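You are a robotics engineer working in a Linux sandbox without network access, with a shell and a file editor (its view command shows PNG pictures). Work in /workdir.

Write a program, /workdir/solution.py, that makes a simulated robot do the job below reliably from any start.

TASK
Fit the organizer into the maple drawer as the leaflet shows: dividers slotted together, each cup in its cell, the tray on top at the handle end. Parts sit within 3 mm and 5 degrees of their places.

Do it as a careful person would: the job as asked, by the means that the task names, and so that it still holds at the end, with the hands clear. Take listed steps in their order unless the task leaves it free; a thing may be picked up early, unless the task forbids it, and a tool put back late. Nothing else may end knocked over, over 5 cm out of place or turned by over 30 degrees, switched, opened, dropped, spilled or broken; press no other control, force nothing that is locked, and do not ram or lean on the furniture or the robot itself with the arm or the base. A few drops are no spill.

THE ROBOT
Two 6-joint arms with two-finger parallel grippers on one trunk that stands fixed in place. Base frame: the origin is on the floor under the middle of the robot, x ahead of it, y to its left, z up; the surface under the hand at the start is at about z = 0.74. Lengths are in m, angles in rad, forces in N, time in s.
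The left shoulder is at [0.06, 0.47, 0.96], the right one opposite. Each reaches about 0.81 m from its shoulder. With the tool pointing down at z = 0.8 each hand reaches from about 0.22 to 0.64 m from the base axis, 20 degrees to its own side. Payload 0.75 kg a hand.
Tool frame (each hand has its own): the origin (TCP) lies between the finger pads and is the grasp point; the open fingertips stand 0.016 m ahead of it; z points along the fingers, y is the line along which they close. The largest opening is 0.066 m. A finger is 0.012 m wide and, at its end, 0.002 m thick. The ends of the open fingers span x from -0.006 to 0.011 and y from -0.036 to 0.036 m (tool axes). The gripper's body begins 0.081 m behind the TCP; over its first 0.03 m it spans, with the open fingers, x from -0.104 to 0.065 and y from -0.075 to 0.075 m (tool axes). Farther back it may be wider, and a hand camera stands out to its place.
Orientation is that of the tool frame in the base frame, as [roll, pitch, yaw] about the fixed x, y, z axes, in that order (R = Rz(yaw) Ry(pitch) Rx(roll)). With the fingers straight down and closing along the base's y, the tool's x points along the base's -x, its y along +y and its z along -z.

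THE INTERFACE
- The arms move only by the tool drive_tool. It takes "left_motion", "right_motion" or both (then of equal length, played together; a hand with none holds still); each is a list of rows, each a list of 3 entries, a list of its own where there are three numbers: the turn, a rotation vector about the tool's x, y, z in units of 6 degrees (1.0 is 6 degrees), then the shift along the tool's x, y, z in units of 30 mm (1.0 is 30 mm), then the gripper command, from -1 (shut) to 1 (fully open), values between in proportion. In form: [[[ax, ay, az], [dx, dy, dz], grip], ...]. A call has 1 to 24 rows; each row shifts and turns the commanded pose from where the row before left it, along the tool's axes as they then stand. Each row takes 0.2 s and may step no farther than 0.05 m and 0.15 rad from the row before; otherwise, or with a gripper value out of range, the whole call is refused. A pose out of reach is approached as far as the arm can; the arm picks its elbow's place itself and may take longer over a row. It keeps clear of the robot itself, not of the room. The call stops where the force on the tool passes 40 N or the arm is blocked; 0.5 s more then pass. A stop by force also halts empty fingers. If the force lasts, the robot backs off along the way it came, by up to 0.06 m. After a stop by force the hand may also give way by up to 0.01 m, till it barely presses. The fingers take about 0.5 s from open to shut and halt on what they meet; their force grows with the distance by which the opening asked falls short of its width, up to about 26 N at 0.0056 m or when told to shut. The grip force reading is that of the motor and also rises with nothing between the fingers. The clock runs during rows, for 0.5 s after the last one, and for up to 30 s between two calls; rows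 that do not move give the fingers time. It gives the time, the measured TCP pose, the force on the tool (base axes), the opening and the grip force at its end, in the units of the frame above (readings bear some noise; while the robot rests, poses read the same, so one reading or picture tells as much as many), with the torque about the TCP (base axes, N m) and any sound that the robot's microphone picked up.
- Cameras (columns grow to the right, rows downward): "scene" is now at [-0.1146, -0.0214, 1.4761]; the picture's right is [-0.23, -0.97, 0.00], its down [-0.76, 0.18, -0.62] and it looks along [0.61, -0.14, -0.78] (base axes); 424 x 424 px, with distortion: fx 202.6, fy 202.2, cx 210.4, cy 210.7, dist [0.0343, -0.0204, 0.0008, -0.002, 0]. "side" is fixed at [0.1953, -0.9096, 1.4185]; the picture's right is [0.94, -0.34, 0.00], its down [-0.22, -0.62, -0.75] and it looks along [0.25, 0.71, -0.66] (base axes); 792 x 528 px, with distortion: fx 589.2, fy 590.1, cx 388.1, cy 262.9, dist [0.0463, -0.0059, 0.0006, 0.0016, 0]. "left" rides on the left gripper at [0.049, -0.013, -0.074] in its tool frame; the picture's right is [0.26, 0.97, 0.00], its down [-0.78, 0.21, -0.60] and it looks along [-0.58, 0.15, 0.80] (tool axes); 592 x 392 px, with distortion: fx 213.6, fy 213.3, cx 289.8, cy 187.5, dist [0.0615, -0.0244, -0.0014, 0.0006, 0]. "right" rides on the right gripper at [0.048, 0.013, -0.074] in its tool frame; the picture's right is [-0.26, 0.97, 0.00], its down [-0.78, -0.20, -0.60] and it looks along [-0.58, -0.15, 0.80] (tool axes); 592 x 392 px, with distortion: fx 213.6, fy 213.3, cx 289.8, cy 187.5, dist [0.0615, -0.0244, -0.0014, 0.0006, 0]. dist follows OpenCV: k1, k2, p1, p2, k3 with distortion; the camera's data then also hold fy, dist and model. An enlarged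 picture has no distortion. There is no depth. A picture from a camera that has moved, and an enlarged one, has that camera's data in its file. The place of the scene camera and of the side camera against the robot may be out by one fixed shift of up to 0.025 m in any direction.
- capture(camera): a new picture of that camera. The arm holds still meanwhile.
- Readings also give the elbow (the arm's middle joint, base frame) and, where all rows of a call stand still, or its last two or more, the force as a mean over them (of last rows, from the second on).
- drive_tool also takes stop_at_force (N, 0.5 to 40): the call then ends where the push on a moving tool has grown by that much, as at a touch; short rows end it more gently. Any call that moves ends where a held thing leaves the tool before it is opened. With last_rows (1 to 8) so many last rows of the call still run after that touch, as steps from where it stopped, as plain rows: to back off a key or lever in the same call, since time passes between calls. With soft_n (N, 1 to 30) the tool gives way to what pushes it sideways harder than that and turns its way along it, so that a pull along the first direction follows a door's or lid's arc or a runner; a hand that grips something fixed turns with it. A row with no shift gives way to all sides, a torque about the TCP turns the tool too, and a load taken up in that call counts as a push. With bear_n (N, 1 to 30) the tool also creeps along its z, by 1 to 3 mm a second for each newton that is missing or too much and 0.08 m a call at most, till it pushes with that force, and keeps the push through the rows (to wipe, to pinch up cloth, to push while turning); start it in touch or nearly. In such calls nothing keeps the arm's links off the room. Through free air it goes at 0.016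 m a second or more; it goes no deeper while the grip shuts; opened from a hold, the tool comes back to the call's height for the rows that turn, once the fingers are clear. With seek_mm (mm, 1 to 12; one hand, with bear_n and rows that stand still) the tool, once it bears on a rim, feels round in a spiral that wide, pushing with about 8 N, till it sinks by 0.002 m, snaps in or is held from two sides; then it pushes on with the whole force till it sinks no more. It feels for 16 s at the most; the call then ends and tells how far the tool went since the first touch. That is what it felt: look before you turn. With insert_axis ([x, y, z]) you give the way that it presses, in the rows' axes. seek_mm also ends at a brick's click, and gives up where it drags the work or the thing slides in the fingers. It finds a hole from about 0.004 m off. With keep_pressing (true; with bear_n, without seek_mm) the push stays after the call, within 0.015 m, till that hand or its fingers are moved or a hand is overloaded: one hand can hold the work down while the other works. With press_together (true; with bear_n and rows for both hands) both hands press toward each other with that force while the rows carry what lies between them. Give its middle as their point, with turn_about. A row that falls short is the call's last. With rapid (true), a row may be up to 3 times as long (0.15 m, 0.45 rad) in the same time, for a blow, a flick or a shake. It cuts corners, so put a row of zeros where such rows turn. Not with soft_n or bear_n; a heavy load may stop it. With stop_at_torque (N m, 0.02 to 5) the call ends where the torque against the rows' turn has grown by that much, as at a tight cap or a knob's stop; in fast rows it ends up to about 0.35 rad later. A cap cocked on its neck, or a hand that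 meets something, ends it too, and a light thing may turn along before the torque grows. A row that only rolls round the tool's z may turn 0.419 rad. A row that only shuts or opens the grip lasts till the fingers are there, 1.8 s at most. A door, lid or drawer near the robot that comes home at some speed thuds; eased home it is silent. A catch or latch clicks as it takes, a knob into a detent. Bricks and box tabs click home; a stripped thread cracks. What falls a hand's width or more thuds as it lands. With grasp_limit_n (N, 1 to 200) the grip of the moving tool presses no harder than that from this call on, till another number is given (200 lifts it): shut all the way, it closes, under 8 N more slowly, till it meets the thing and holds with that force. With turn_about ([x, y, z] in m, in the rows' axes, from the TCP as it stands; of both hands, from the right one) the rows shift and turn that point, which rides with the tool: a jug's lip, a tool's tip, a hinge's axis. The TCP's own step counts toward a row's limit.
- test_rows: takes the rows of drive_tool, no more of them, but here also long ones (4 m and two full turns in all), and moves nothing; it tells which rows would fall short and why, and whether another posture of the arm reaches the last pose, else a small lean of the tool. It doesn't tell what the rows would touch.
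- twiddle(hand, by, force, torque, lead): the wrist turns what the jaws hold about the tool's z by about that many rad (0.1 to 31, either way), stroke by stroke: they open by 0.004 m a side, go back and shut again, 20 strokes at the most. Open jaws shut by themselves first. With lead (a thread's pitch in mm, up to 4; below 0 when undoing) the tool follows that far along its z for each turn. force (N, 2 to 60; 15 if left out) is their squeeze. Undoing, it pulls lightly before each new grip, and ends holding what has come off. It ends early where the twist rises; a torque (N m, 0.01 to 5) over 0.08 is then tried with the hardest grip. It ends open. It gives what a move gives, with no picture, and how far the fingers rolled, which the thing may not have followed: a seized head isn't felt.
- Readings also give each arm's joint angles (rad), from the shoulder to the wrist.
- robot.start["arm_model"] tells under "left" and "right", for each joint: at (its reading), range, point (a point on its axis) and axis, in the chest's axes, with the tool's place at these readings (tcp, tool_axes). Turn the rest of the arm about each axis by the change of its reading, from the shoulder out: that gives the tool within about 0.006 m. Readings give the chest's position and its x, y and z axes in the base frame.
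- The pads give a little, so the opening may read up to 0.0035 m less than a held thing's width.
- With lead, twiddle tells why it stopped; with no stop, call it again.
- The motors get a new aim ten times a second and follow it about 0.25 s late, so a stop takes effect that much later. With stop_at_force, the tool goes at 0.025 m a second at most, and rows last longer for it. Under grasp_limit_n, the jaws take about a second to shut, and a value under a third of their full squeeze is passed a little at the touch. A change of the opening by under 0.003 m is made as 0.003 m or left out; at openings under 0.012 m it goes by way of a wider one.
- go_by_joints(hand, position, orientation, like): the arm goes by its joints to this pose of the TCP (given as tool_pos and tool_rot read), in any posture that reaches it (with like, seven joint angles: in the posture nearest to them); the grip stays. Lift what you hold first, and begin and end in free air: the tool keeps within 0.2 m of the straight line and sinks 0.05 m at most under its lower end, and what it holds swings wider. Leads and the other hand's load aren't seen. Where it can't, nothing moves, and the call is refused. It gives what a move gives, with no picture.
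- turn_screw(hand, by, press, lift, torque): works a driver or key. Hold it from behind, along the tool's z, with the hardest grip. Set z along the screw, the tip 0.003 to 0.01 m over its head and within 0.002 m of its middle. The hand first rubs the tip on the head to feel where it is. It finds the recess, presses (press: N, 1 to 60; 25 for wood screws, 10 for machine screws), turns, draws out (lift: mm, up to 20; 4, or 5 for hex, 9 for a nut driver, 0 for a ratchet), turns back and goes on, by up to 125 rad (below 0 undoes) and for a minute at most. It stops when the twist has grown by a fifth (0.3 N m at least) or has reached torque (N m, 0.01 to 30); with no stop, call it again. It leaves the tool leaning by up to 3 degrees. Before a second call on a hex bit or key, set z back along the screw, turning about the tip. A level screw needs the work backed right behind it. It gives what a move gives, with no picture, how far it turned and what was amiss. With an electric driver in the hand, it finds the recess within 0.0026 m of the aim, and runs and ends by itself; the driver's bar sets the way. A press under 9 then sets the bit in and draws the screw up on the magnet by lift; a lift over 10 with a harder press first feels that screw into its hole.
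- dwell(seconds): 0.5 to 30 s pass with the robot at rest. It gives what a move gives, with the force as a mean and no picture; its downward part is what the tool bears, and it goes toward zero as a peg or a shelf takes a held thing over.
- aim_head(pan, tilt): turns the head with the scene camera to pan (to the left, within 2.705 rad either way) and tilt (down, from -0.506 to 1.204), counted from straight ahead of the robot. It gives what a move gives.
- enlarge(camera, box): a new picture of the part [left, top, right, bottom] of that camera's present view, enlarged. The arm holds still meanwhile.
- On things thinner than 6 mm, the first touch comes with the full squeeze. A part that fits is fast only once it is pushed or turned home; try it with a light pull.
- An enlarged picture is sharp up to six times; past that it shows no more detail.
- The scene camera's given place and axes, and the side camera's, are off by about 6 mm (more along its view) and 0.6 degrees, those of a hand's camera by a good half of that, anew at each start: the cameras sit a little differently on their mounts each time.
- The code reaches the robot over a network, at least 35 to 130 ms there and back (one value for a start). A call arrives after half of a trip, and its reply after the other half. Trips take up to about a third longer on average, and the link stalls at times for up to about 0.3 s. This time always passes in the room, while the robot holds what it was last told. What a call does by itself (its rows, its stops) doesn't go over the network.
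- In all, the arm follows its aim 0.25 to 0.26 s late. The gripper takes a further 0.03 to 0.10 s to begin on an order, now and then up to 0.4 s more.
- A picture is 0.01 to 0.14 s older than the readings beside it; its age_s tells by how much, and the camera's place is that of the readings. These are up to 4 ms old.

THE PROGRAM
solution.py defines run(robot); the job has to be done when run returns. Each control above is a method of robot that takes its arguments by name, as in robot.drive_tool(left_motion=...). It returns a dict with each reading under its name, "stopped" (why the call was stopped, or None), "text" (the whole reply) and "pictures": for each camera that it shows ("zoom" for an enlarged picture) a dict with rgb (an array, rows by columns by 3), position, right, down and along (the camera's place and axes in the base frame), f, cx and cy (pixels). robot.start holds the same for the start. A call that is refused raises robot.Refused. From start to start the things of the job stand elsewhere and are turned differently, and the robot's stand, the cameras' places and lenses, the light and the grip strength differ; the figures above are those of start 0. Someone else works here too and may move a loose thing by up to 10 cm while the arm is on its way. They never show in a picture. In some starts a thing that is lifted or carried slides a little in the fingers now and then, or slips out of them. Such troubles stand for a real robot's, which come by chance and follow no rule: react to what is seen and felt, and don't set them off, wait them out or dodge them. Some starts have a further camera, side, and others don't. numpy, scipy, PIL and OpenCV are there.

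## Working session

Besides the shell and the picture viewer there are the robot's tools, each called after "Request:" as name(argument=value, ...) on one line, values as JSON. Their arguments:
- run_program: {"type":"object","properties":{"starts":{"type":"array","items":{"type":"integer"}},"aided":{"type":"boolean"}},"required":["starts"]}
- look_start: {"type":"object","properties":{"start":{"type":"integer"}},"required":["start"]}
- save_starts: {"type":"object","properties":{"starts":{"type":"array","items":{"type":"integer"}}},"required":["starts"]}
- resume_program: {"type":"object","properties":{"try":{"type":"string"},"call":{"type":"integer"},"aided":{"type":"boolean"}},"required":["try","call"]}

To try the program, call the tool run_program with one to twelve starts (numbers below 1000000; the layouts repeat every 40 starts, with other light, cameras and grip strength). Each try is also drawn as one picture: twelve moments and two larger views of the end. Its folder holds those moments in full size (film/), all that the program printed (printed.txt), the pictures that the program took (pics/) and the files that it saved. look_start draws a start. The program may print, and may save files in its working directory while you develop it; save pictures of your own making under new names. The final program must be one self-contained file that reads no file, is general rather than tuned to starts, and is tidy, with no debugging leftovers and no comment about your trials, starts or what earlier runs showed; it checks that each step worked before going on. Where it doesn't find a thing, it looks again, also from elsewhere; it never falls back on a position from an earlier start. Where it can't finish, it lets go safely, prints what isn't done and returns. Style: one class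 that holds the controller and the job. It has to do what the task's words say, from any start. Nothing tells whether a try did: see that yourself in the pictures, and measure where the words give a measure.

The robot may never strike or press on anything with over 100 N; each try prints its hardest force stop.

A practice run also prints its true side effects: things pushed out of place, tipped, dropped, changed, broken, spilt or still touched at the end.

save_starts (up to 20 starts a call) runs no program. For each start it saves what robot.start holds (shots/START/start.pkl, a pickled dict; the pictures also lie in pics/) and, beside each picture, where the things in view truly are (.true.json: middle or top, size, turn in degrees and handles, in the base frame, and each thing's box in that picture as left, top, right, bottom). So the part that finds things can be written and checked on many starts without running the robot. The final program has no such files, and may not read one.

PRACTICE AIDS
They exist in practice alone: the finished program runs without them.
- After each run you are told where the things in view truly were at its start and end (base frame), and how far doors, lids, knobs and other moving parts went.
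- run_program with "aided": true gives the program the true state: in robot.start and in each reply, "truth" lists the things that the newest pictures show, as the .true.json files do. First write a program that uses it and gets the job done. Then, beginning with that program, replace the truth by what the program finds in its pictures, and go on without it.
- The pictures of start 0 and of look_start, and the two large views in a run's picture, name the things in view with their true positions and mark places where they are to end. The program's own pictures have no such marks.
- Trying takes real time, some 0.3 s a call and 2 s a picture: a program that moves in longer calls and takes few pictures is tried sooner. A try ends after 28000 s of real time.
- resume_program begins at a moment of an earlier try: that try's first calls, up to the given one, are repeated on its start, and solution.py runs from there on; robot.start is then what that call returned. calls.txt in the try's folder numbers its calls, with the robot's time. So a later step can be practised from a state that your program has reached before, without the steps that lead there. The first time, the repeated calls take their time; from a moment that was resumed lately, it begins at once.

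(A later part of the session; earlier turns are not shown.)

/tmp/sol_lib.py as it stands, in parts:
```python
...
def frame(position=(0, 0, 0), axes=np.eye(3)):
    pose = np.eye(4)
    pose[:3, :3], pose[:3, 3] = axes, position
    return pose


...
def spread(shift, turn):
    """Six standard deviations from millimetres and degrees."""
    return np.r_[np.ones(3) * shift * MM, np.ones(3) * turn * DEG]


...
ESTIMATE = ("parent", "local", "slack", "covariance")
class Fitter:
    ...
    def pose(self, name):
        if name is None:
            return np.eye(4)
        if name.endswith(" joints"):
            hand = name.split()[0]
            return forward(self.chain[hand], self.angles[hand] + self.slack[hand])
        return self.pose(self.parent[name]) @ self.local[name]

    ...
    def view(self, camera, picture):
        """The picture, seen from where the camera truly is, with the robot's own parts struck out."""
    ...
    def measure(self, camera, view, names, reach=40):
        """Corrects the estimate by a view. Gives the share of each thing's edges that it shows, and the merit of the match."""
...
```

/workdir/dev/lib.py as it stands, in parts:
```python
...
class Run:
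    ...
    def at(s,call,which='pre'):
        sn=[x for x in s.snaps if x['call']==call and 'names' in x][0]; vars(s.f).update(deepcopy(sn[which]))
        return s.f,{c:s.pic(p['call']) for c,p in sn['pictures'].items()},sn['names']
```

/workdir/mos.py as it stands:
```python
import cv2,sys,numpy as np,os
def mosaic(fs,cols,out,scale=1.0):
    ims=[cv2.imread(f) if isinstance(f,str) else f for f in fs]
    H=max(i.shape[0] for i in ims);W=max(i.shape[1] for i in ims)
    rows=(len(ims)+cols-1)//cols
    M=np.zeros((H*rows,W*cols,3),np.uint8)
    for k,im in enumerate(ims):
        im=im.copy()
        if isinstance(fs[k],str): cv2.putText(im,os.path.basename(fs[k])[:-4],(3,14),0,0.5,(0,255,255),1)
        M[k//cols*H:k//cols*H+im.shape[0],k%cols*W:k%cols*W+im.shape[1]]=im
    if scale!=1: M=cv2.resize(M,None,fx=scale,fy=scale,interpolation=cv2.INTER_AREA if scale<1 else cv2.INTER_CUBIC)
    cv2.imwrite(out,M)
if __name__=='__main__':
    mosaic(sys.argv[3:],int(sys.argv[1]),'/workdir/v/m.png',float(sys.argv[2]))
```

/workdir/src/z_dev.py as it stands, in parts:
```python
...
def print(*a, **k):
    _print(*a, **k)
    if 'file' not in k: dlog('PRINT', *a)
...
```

View /workdir/v/m.png

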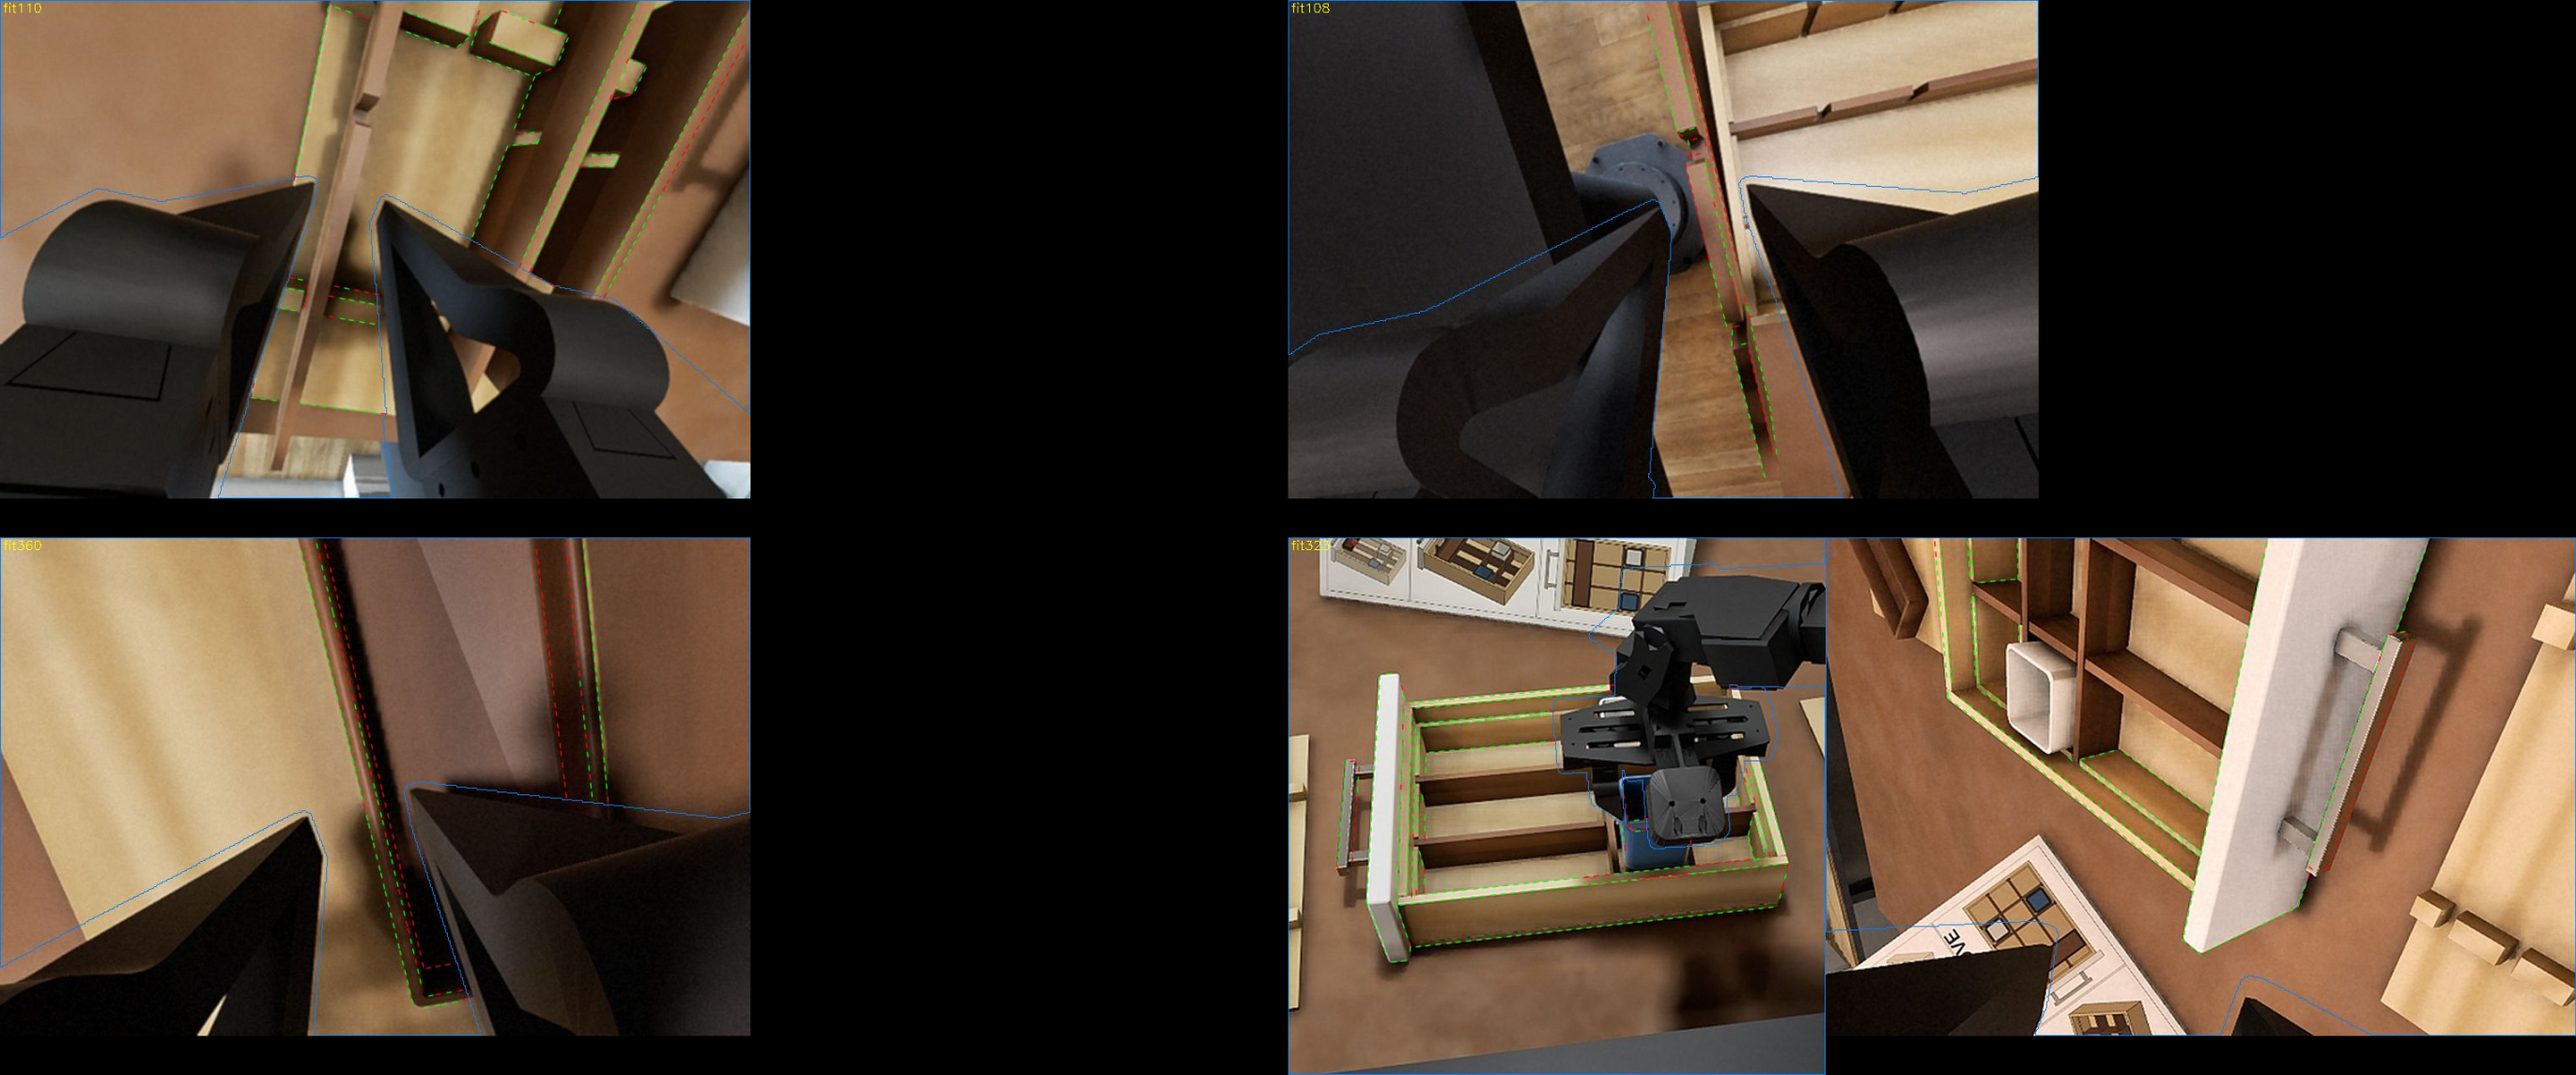

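```bash
cd /workdir && cat > dev/t27.py <<'EOF'
# shares at the true estimate and at displaced estimates
from lib import *
import re
rng=np.random.default_rng(1)
def meas(f,pics,names,guesses):
    log=[]
    old=globals()['fit']
    views={c:f.view(c,p) for c,p in pics.items()}
    start={k:vars(f)[k] for k in ESTIMATE}; out=[]
    for g in guesses:
        vars(f).update(deepcopy(start)); g(); res=[]
        for c,v in views.items():
            first=[]
            def spy(*a,**k):
                r=old(*a,**k); first.append(r); return r
            globals()['fit']=spy
            sh,me=f.measure(c,v,names); globals()['fit']=old
            r=first[0]
            res.append((c,0,0) if r is None else (c,sh.get(names[0],r.share[0]),r.count[0]))
        out.append(res)
    return out
for d in sys.argv[1:]:
    R=Run(d); txt=open(R.d+'/dev.txt').read(); seen={}
    for sn in R.snaps:
        if 'names' not in sn: continue
        n=sn['names'][0]
        if n in sn['pre']['lost'] or n=='drawer' or 'drawer' in sn['names'] or not sn['pictures']: continue
        if sn['pre']['parent'][n] is not None: continue
        if 'divider' in n: continue
        key=(n,tuple(sn['pictures'])); seen[key]=seen.get(key,0)+1
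        if seen[key]>1: continue
        line=f'{d[4:]} {sn["call"]} {n:9}'
        for k in range(4):
            f,pics,names=R.at(sn['call'])
            if k:
                a=rng.uniform(0,6.3); r=rng.uniform(.03,.1); f.local[n]=frame((r*np.cos(a),r*np.sin(a),0))@f.local[n]
            p0=f.pose(n)
            out=meas(f,pics,names,[partial(f.loosen,n,spread([s,s,0],[0,0,s/2])) for s in ((0.3,) if k==0 else (15,))])
            line+=' || '+' '.join(f'{c[0]}{s:.2f}/{m}' for c,s,m in out[-1])
            if k: line+=f' ({r*1e3:.0f}>{np.linalg.norm(f.pose(n)[:2,3]-p0[:2,3]+r*np.array([np.cos(a),np.sin(a)]))*1e3:.0f})'
        print(line,flush=True)
EOF
cd dev && python t27.py 013_start4 013_start31 013_start11
```

```text
Traceback (most recent call last):
  File "/workdir/dev/t27.py", line 38, in <module>
    out=meas(f,pics,names,[partial(f.loosen,n,spread([s,s,0],[0,0,s/2])) for s in ((0.3,) if k==0 else (15,))])
  File "/workdir/dev/t27.py", line 18, in meas
    r=first[0]
      ~~~~~^^^
IndexError: list index out of range
```

```bash
cd /workdir && cut -c1-250 runs/013_start31/dev.txt | grep -v ' mv \|travel' | sed -n 28,140p
```

```text
[46]     jaws left 0.026 0.026
[49]   look 1.3s scene rack:0.74 fld:0.76 sld:0.85 fcd:0.85 scd:0.83 n244 | left rack:0.75 fld:0.55 sld:0.94 fcd:0.67 scd:0.67 n71 [528, 527] inn [ 1.3 -1.1  0.2  0.  -0.  -0.2]   vs truth [ 3 -7  1] tilt 0
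[51]   look 0.3s left rack:0.62 fld:0.62 sld:0.70 fcd:0.59 scd:0.68 n50 [177, 179] inn [ 0.   0.1  0.  -0.   0.   0. ]   vs truth [ 3 -7  1] tilt 0
[54]     jaws left 0.0 0.0052
[55] PLAN first long divider 0.0s cost 0.3 left tip [10.  0. 16.] z [-0.34 -0.   -0.94] w 0 z 0.008
[55] PUT ['first long divider'] t=121.4
[59]   look 0.6s scene fld:0.50 drawer:0.77 n20 | right fld:0.69 drawer:0.83 n75 [44, 26] inn [ 0.6  0.  -0.4 -0.2  0.3  0. ]  rel [  0.8   0.1 116.1  -0.6   0.2   0.3] sd [0.5 0.6 0.3 0.4 0.2 0.3]  vs truth [ 2 -6 -1] tilt 1
[59] ENTER ['first long divider'] t=130.6
[68]   look 1.1s scene fld:0.53 drawer:0.84 n15 | right fld:0.84 drawer:0.79 n55 [35, 42] inn [ 0.5  0.1 -0.2  0.1  0.2  0.1]  rel [ 0.5 -1.2 46.4  0.1 -0.   0. ] sd [0.7 0.5 0.4 0.3 0.2 0.2]  vs truth [ 1 -7 -1] tilt 0
[74]   look 1.1s scene fld:0.54 drawer:0.81 n13 | right fld:0.85 drawer:0.78 n79 [36, 45] inn [-0.6 -0.1 -0.  -0.2  0.1 -0.1]  rel [-0.2  0.2 28.1 -0.2 -0.2  0. ] sd [3.4 0.5 0.4 0.3 0.2 0.2]  vs truth [ 2 -7 -1] tilt 0
[77]   look 0.8s scene drawer:0.81 n4 | right fld:0.78 drawer:0.78 n27 [19, 20] inn [-0.5 -0.   0.3 -0.   0.3 -0.1]  rel [-0.5 -0.5 -0.8 -0.3  0.2 -0.1] sd [1.  0.6 0.5 0.4 0.2 0.3]  vs truth [ 3 -7 -1] tilt 0
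[77] LET_GO ['first long divider', 'drawer'] t=152.8
[78]     jaws left 0.026 0.0262
[81] INSPECT ['first long divider'] t=165.4
[84]   look 2.4s scene fld:0.83 drawer:0.88 n58 | left fld:0.97 drawer:0.92 n64 | right fld:0.73 drawer:0.84 n51 [110, 114, 117] inn [ 1.   0.2 -0.1  0.4 -0.2  0.1]  rel [ 0.5 -0.3 -0.9  0.1  0.  -0. ] sd [0.2 0.3 0.1 0.5 0.1 0.1]  vs truth [ 2 -7 -1
[84] INSTALL ['second long divider'] t=165.4
[85]   look 0.7s scene rack:0.83 sld:0.91 fcd:0.85 scd:0.89 n258 [346, 346] inn [-0. -0.  0. -0.  0. -0.]   vs truth [ 3 -7  0] tilt 0
[85] PLAN second long divider 8.0s cost 4.8 left tip [-50.   0.  17.] z [ 0.42  0.   -0.91] w 6 > tip [30.  0. 17.] z [-0.26  0.   -0.97] w 6 at [ 0.45 -0.01  0.91]
[85] GRASP ['second long divider', 'left'] t=165.4
[85]     jaws left 0.026 0.0262
[89]   look 1.5s scene rack:0.77 sld:0.77 fcd:0.84 scd:0.90 n221 | left rack:0.80 sld:0.35 fcd:0.80 scd:0.53 n84 [428, 432] inn [ 0.3  0.2 -0.  -0.  -0.  -0. ]   vs truth [ 3 -7  0] tilt 0
[92]   look 0.8s left rack:0.73 sld:0.48 fcd:0.96 scd:0.85 n49 [143, 143] inn [ 0.   0.  -0.   0.  -0.   0.1]   vs truth [ 3 -7  0] tilt 0
[96]     jaws left 0.0 0.0051
[97] PLAN second long divider 1.6s cost 5.8 left tip [-49.  -0.  18.] z [ 0.42  0.   -0.91] w 0 > tip [30.  0. 17.] z [-0.34  0.   -0.94] w 6 at [ 0.31 -0.01  0.91]
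[97] HAND_OVER ['second long divider'] t=199.3
[101]   look 0.3s scene sld:0.87 n107 [74, 74] inn [-0.5 -0.4 -2.1 -0.2  2.4 -0.6]   vs truth [ 1 -6 -1] tilt 5
[101] GRASP ['second long divider', 'right'] t=214.1
[102]     jaws right 0.026 0.026
[106]   look 0.4s scene sld:0.85 n108 | right sld:0.54 n136 [123, 123] inn [-0.2 -0.1 -0.4 -0.1  0.   0.1]   vs truth [ 2 -5  0] tilt 5
[108]   look 0.2s right sld:0.54 n136 [49, 49] inn [ 0.1 -0.1  0.4 -0.1  0.1 -0. ]   vs truth [ 1 -5  0] tilt 5
[108] PRINT second long divider: the second long divider isn't where it was
[111] INSTALL ['second long divider'] t=233.2
[111] PLAN second long divider 1.5s cost 5.7 left tip [-49.  -0.  17.] z [ 0.46  0.01 -0.89] w 0 > tip [30.  0. 17.] z [-0.26  0.   -0.97] w 6 at [ 0.26 -0.1   0.91]
[111] HAND_OVER ['second long divider'] t=233.2
[113]   look 0.2s scene sld:0.89 n125 [80, 80] inn [-0.1  0.  -0.3 -0.  -0.1  0. ]   vs truth [ 1 -5  0] tilt 11
[113] GRASP ['second long divider', 'right'] t=237.3
[113]     jaws right 0.026 0.026
[117]   look 0.4s scene sld:0.81 n124 | right sld:0.59 n142 [125, 126] inn [-0.1  0.1 -0.2  0.1  0.   0.1]   vs truth [ 0 -5 -1] tilt 11
[119]   look 0.2s right sld:0.62 n138 [55, 56] inn [-0.5 -0.   0.7 -0.   0.4 -0. ]   vs truth [ 0 -5  0] tilt 11
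[119] PRINT second long divider: the second long divider isn't where it was
[122] INSTALL ['second long divider'] t=256.4
[122] PLAN second long divider 1.7s cost 5.7 left tip [-49.  -0.  17.] z [ 0.47  0.01 -0.88] w 0 > tip [30.  0. 17.] z [-0.26  0.   -0.97] w 6 at [ 0.26 -0.1   0.91]
[122] HAND_OVER ['second long divider'] t=256.4
[124]   look 0.2s scene sld:0.87 n120 [77, 77] inn [ 0.5  0.1 -0.5  0.  -0.4  0.1]   vs truth [ 0 -5  0] tilt 11
[124] GRASP ['second long divider', 'right'] t=259.8
[124]     jaws right 0.026 0.026
[128]   look 0.7s scene sld:0.85 n124 | right sld:0.62 n139 [129, 129] inn [ 0.  -0.  -0.   0.   0.1 -0. ]   vs truth [ 0 -5  0] tilt 11
[130]   look 0.2s right sld:0.63 n141 [57, 57] inn [-0.  -0.1  0.8 -0.1  0.5 -0.1]   vs truth [ 1 -5  1] tilt 11
[132]     jaws right 0.0 0.0052
[133]     jaws left 0.026 0.0261
[136] PLAN second long divider 0.0s cost 0.0 right tip [30.  0. 17.] z [-0.25 -0.   -0.97] w 0 z 0.008
[136] PUT ['second long divider'] t=282.6
[141]   look 1.0s scene sld:0.95 drawer:0.78 n22 | left sld:0.81 drawer:0.90 n84 [63, 67] inn [-0.1 -0.1 -1.2  0.6 -0.6 -0.3]  rel [ -0.1  -0.7 115.    0.6  -0.8  -0.4] sd [0.4 0.4 0.3 0.3 0.2 0.1]  vs truth [ 1 -6 -1] tilt 1
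[141] ENTER ['second long divider'] t=296.0
[148]   look 1.6s scene drawer:0.87 n7 | left sld:0.96 drawer:0.92 n73 [48, 44] inn [ 0.1 -0.  -0.2 -0.2  0.1 -0.1]  rel [ 0.2  0.4 48.  -0.1  0.  -0.2] sd [0.8 0.4 0.4 0.3 0.2 0.2]  vs truth [ 1 -6 -1] tilt 0
[153]   look 1.0s scene drawer:0.85 n4 | left sld:0.92 drawer:0.92 n72 [38, 42] inn [-0.6 -0.1  0.4 -0.1  0.1  0.1]  rel [-0.   0.3 28.1 -0.3  0.1  0. ] sd [0.9 0.5 0.5 0.3 0.2 0.2]  vs truth [ 1 -6 -1] tilt 0
[156]   look 1.1s scene drawer:0.87 n3 | left sld:0.91 drawer:0.91 n45 [23, 25] inn [ 2.8  0.1 -0.6 -0.1 -0.2 -0.1]  rel [ 2.9 -0.1 -1.  -0.1  0.  -0. ] sd [1.1 0.5 0.5 0.4 0.3 0.3]  vs truth [-2 -6 -1] tilt 0
[159]   look 0.7s scene drawer:0.87 n2 | left sld:0.93 drawer:0.91 n41 [20, 20] inn [-0.   0.   0.3  0.   0.1  0. ]  rel [ 1.8 -0.3 -1.1  0.1  0.  -0.1] sd [1.9 0.6 0.6 0.4 0.4 0.3]  vs truth [-2 -6 -1] tilt 0
[159] LET_GO ['second long divider', 'drawer'] t=317.4
[160]     jaws right 0.026 0.0262
[163] INSPECT ['second long divider'] t=329.3
[166]   look 2.3s scene sld:0.91 drawer:0.89 n65 | left sld:0.94 drawer:0.92 n54 | right sld:0.90 drawer:0.91 n69 [128, 120, 106] inn [-2.6 -0.3  0.2  0.3  0.  -0. ]  rel [-0.7 -0.6 -0.9  0.3  0.  -0.1] sd [0.2 0.2 0.1 0.4 0.1 0.1]  vs truth [ 1 -6 -
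[166] INSTALL ['first cross divider'] t=329.3
[167]   look 0.7s scene rack:0.85 fcd:0.80 scd:0.97 n281 [291, 291] inn [-0.1 -0.3  0.   0.   0.   0. ]   vs truth [ 3 -6  0] tilt 0
[167] PLAN first cross divider 2.5s cost 0.2 left tip [ 0.  0. 17.] z [-0.26  0.   -0.97] w 6 z 0.008
[167] GRASP ['first cross divider', 'left'] t=329.3
[167]     jaws left 0.026 0.0261
[170]   look 1.1s scene rack:0.79 fcd:0.57 scd:0.87 n271 | left rack:0.83 fcd:0.54 scd:0.89 n198 [469, 469] inn [0. 0. 0. 0. 0. 0.]   vs truth [ 3 -6  0] tilt 0
[172]   look 0.6s left rack:0.82 fcd:0.62 scd:0.90 n195 [213, 211] inn [-0.   0.2  0.   0.   0.   0. ]   vs truth [ 3 -6  0] tilt 0
[174]     jaws left 0.0 0.0051
[175] PLAN first cross divider 0.0s cost 0.0 left tip [-2.  0. 16.] z [-0.26 -0.   -0.97] w 0 z 0.008
[175] PUT ['first cross divider'] t=349.6
[178]   look 0.7s scene fcd:0.88 drawer:0.77 n77 | right fcd:0.67 drawer:0.89 n36 [80, 79] inn [ 0.2 -0.5  0.1 -0.3 -0.2  0.1]  rel [ -0.8   1.1 115.2  -0.1  -0.2  -0.2] sd [0.2 0.3 0.4 0.2 0.2 0.2]  vs truth [ 0 -6 -1] tilt 0
[178] ENTER ['first cross divider'] t=354.0
[186]   look 0.9s scene fcd:0.85 drawer:0.81 n66 | right fcd:0.59 drawer:0.88 n29 [63, 62] inn [-0.3  0.  -0.1  0.2 -0.2 -0.1]  rel [-0.1 -0.1 48.3  0.2 -0.3  0.1] sd [0.2 0.3 0.4 0.2 0.3 0.2]  vs truth [ 1 -5 -1] tilt 0
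[189]   look 0.8s scene fcd:0.85 drawer:0.82 n59 | right fcd:0.68 drawer:0.88 n22 [53, 54] inn [-0.3 -0.  -0.3 -0.1  0.1 -0. ]  rel [-0.1 -0.6 27.9 -0.2  0.1  0.1] sd [0.3 0.3 0.5 0.2 0.3 0.2]  vs truth [ 1 -6 -1] tilt 0
[192]   look 0.7s scene fcd:0.88 drawer:0.85 n32 | right drawer:0.86 n8 [24, 23] inn [ 0.1 -0.  -0.1 -0.  -0.1  0. ]  rel [-0.8 -0.3 -0.8 -0.2  0.1  0.1] sd [1.5 0.4 0.6 0.3 0.5 0.3]  vs truth [ 1 -6 -1] tilt 0
[192] LET_GO ['first cross divider', 'drawer'] t=370.1
[193]     jaws left 0.026 0.0261
[196] INSPECT ['first cross divider'] t=380.6
[199]   look 1.6s scene fcd:0.98 drawer:0.89 n52 | left drawer:0.97 n5 | right fcd:0.87 drawer:0.91 n15 [39, 37, 1] inn [ 0.6  0.2 -0.2  0.4 -0.1 -0. ]  rel [-0.2 -0.2 -1.   0.1 -0.   0. ] sd [0.3 0.3 0.5 0.6 0.3 0.1]  vs truth [ 0 -5 -1] tilt 0
[199] INSTALL ['second cross divider'] t=380.6
[200]   look 0.5s scene rack:0.86 scd:0.97 n287 [258, 258] inn [ 0.  -0.1  0.   0.   0.  -0. ]   vs truth [ 2 -6  0] tilt 0
[200] PLAN second cross divider 1.8s cost 0.9 left tip [-50.   0.  17.] z [ 0.26  0.   -0.97] w 6 z 0.008
[200] GRASP ['second cross divider', 'left'] t=380.6
[200]     jaws left 0.026 0.0261
[204]   look 1.0s scene rack:0.74 scd:0.44 n148 | left rack:0.84 scd:0.55 n161 [221, 234] inn [ 0.1 -0.  -0.   0.  -0.   0. ]   vs truth [ 3 -6  0] tilt 0
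[206]   look 0.4s left rack:0.74 scd:0.55 n106 [87, 87] inn [ 0.1 -0.   0.   0.   0.  -0. ]   vs truth [ 3 -6  0] tilt 0
[209]     jaws left 0.0 0.0051
[210] PLAN second cross divider 0.0s cost 0.1 left tip [-49.  -0.  17.] z [ 0.26  0.   -0.97] w 0 z 0.008
[210] PUT ['second cross divider'] t=402.6
[215]   look 1.3s scene scd:0.92 drawer:0.79 n76 | right scd:0.76 drawer:0.80 n49 [89, 88] inn [-0.2  0.4 -0.5  0.2  0.3  0. ]  rel [ -1.5   0.7 114.    0.2   0.8   0.1] sd [0.2 0.2 0.3 0.3 0.2 0.1]  vs truth [ 1 -7 -1] tilt 1
[215] ENTER ['second cross divider'] t=415.6
[224]   look 0.8s scene scd:0.93 drawer:0.87 n70 | right scd:0.71 drawer:0.81 n42 [77, 77] inn [ 0.2 -0.1  0.1 -0.2  0.  -0.1]  rel [-0.1 -0.8 49.3 -0.1  0.  -0.2] sd [0.2 0.2 0.3 0.2 0.3 0.2]  vs truth [ 0 -6 -2] tilt 0
[232]   look 1.1s scene scd:0.82 drawer:0.89 n68 | right scd:0.83 drawer:0.80 n35 [65, 67] inn [ 1.   0.  -0.1 -0.  -0.   0.1]  rel [ 0.6 -0.5 26.9  0.  -0.1  0.1] sd [0.4 0.2 0.3 0.2 0.2 0.2]  vs truth [ 0 -7 -1] tilt 0
[236]   look 0.8s scene scd:0.97 drawer:0.90 n35 | right scd:0.78 drawer:0.82 n18 [29, 29] inn [-0.   0.1  0.2  0.  -0.   0. ]  rel [ 0.4  0.5 -0.6  0.2 -0.   0. ] sd [1.6 0.3 0.6 0.3 0.5 0.2]  vs truth [ 0 -7 -1] tilt 0
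[236] LET_GO ['second cross divider', 'drawer'] t=441.6
[237]     jaws left 0.026 0.0261
[240] INSPECT ['second cross divider'] t=452.1
[243]   look 3.1s scene scd:0.94 drawer:0.89 n51 | left scd:0.90 drawer:0.99 n40 | right scd:0.90 drawer:0.90 n30 [60, 66, 17] inn [-0.5 -0.4 -0.2 -0.7  0.1  0. ]  rel [-0.   0.1 -0.8 -0.5  0.1  0.1] sd [0.5 0.4 0.3 0.5 0.3 0.2]  vs truth [ 0 -7 -1] 
[243] INSTALL ['white cup'] t=452.1
[244]   look 0.2s scene wc:0.86 n86 [60, 61] inn [ 0.3 -0.1 -0.  -0.2  0.1 -0. ]   vs truth [-1 -6 -2] tilt 0
[244] PLAN white cup 2.6s cost 0.6 right tip [ 0.  0. 44.] z [ 0.  0. -1.] w 55 z 0.008
[244] GRASP ['white cup', 'right'] t=452.1
[245]     jaws right 0.066 0.066
[249]   look 0.8s scene wc:0.81 n79 | right wc:0.69 n309 [143, 143] inn [-0.7 -0.3 -0.1  0.   0.1  0.1]   vs truth [-2 -7 -2] tilt 0
[251]   look 0.5s right wc:0.70 n319 [92, 92] inn [-0.4  0.1 -0.   0.   0.   0.1]   vs truth [-2 -7 -2] tilt 0
[255]     jaws right 0.0 0.0543
[256] PLAN white cup 0.0s cost 0.0 right tip [ 0.  0. 45.] z [-0.  0. -1.] w 0 z 0.008
[256] PUT ['white cup'] t=477.8
[259]   look 0.8s scene wc:0.86 drawer:0.84 n22 | left wc:0.50 drawer:0.94 n14 [28, 24] inn [ 0.1  0.6  1.4 -0.2  0.  -0.1]  rel [ -0.5  -1.6 118.1  -0.3   0.   -0. ] sd [0.4 0.3 0.4 0.3 0.6 0.4]  vs truth [-1 -6 -6] tilt 1
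[263]   look 1.3s scene wc:0.41 drawer:0.90 n17 | left wc:0.64 drawer:0.97 n14 [0, 11] inn [ 0.6 -0.5  6.1 -1.7 -0.8 -0. ]  rel [ 0.9  1.  54.6 -1.6 -0.8 -0. ] sd [0.6 1.1 1.  0.8 0.5 0.5]  vs truth [-1 -5  1] tilt 1
[268]   look 1.2s scene wc:0.65 drawer:0.90 n17 | left wc:0.50 drawer:0.97 n12 [19, 14] inn [ 0.  -0.  -1.2  1.1  0.1 -0.3]  rel [ 1.  -0.4 26.5  1.   0.  -0.4] sd [0.4 0.3 0.6 0.4 0.5 0.4]  vs truth [-1 -6 -1] tilt 1
```

```bash
cd /workdir/dev && sed -i "s/globals()\['fit'\]/lib.__dict__['fit']/g; s/^import re/import re, lib/" t27.py && python t27.py 013_start4 013_start31 013_start11
```

```text
start4 47 rack      || s0.87/189 || s0.14/159 (97>67) || s0.04/224 (96>64) || s0.48/250 (60>41)
start4 52 rack      || s0.82/157 l0.80/69 || s0.57/188 l0.44/77 (59>41) || s0.75/159 l0.82/72 (32>2) || s0.57/191 l0.43/77 (68>41)
start4 54 rack      || l0.83/64 || l0.02/133 (85>95) || l0.77/43 (62>42) || l0.77/44 (58>42)
start4 238 white cup || s0.96/89 || s0.21/90 (48>48) || s0.24/88 (50>50) || s0.11/96 (99>99)
start4 242 white cup || s0.93/88 r0.86/293 || s0.23/75 r0.29/62 (81>81) || s0.21/95 r0.34/189 (49>49) || s0.08/83 r0.00/0 (98>98)
start4 244 white cup || r0.04/327 || r0.15/247 (38>38) || r0.12/33 (84>84) || r0.12/34 (94>94)
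start4 290 blue cup  || s0.94/67 || s0.16/64 (67>67) || s0.94/67 (34>0) || s0.13/68 (90>90)
start4 293 blue cup  || s0.87/63 r0.87/293 || s0.84/64 r0.86/293 (48>0) || s0.09/43 r0.29/92 (66>66) || s0.22/74 r0.11/127 (83>83)
start4 295 blue cup  || r0.79/298 || r0.00/0 (87>87) || r0.13/15 (85>85) || r0.00/0 (86>86)
start31 45 rack      || s0.80/246 || s0.82/242 (36>1) || s0.35/254 (90>49) || s0.40/304 (63>42)
start31 49 rack      || s0.74/244 l0.75/71 || s0.75/245 l0.76/72 (30>2) || s0.39/298 l0.06/97 (80>66) || s0.38/300 l0.28/80 (50>43)
start31 51 rack      || l0.62/50 || l0.04/128 (75>63) || l0.31/42 (97>83) || l0.13/94 (64>73)
start31 244 white cup || s0.86/86 || s0.26/78 (60>60) || s0.86/86 (32>0) || s0.53/80 (94>80)
start31 249 white cup || s0.81/79 r0.69/309 || s0.30/40 r0.22/49 (92>92) || s0.31/75 r0.15/192 (47>47) || s0.18/57 r0.45/111 (45>53)
start31 251 white cup || r0.70/319 || r0.16/191 (34>34) || r0.33/121 (42>42) || r0.10/149 (52>52)
start31 280 blue cup  || s0.94/70 || s0.94/70 (43>0) || s0.96/70 (30>0) || s0.13/70 (59>59)
start31 284 blue cup  || s0.73/59 r0.67/240 || s0.07/67 r0.11/76 (74>74) || s0.26/72 r0.00/39 (81>81) || s0.16/67 r0.09/152 (60>60)
start31 286 blue cup  || r0.65/227 || r0.41/44 (74>74) || r0.42/43 (54>54) || r0.27/169 (44>44)
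start31 353 tray      || s0.96/194 || s0.96/194 (47>0) || s0.97/194 (35>0) || s0.24/199 (83>83)
start31 357 tray      || s0.64/45 r0.58/232 || s0.06/51 r0.43/95 (39>39) || s0.32/107 r0.22/157 (59>59) || s0.11/74 r0.45/96 (62>62)
start31 360 tray      || r0.51/224 || r0.68/78 (89>89) || r0.60/78 (56>52) || r0.48/224 (56>55)
start11 46 rack      || s0.85/239 || s0.88/241 (44>0) || s0.51/252 (52>41) || s0.10/259 (70>42)
start11 51 rack      || s0.84/215 l0.73/60 || s0.29/168 l0.18/140 (84>70) || s0.41/197 l0.13/104 (83>95) || s0.06/141 l0.00/112 (94>66)
start11 53 rack      || l0.69/70 || l0.33/58 (65>42) || l0.02/105 (64>59) || l0.38/60 (39>42)
```

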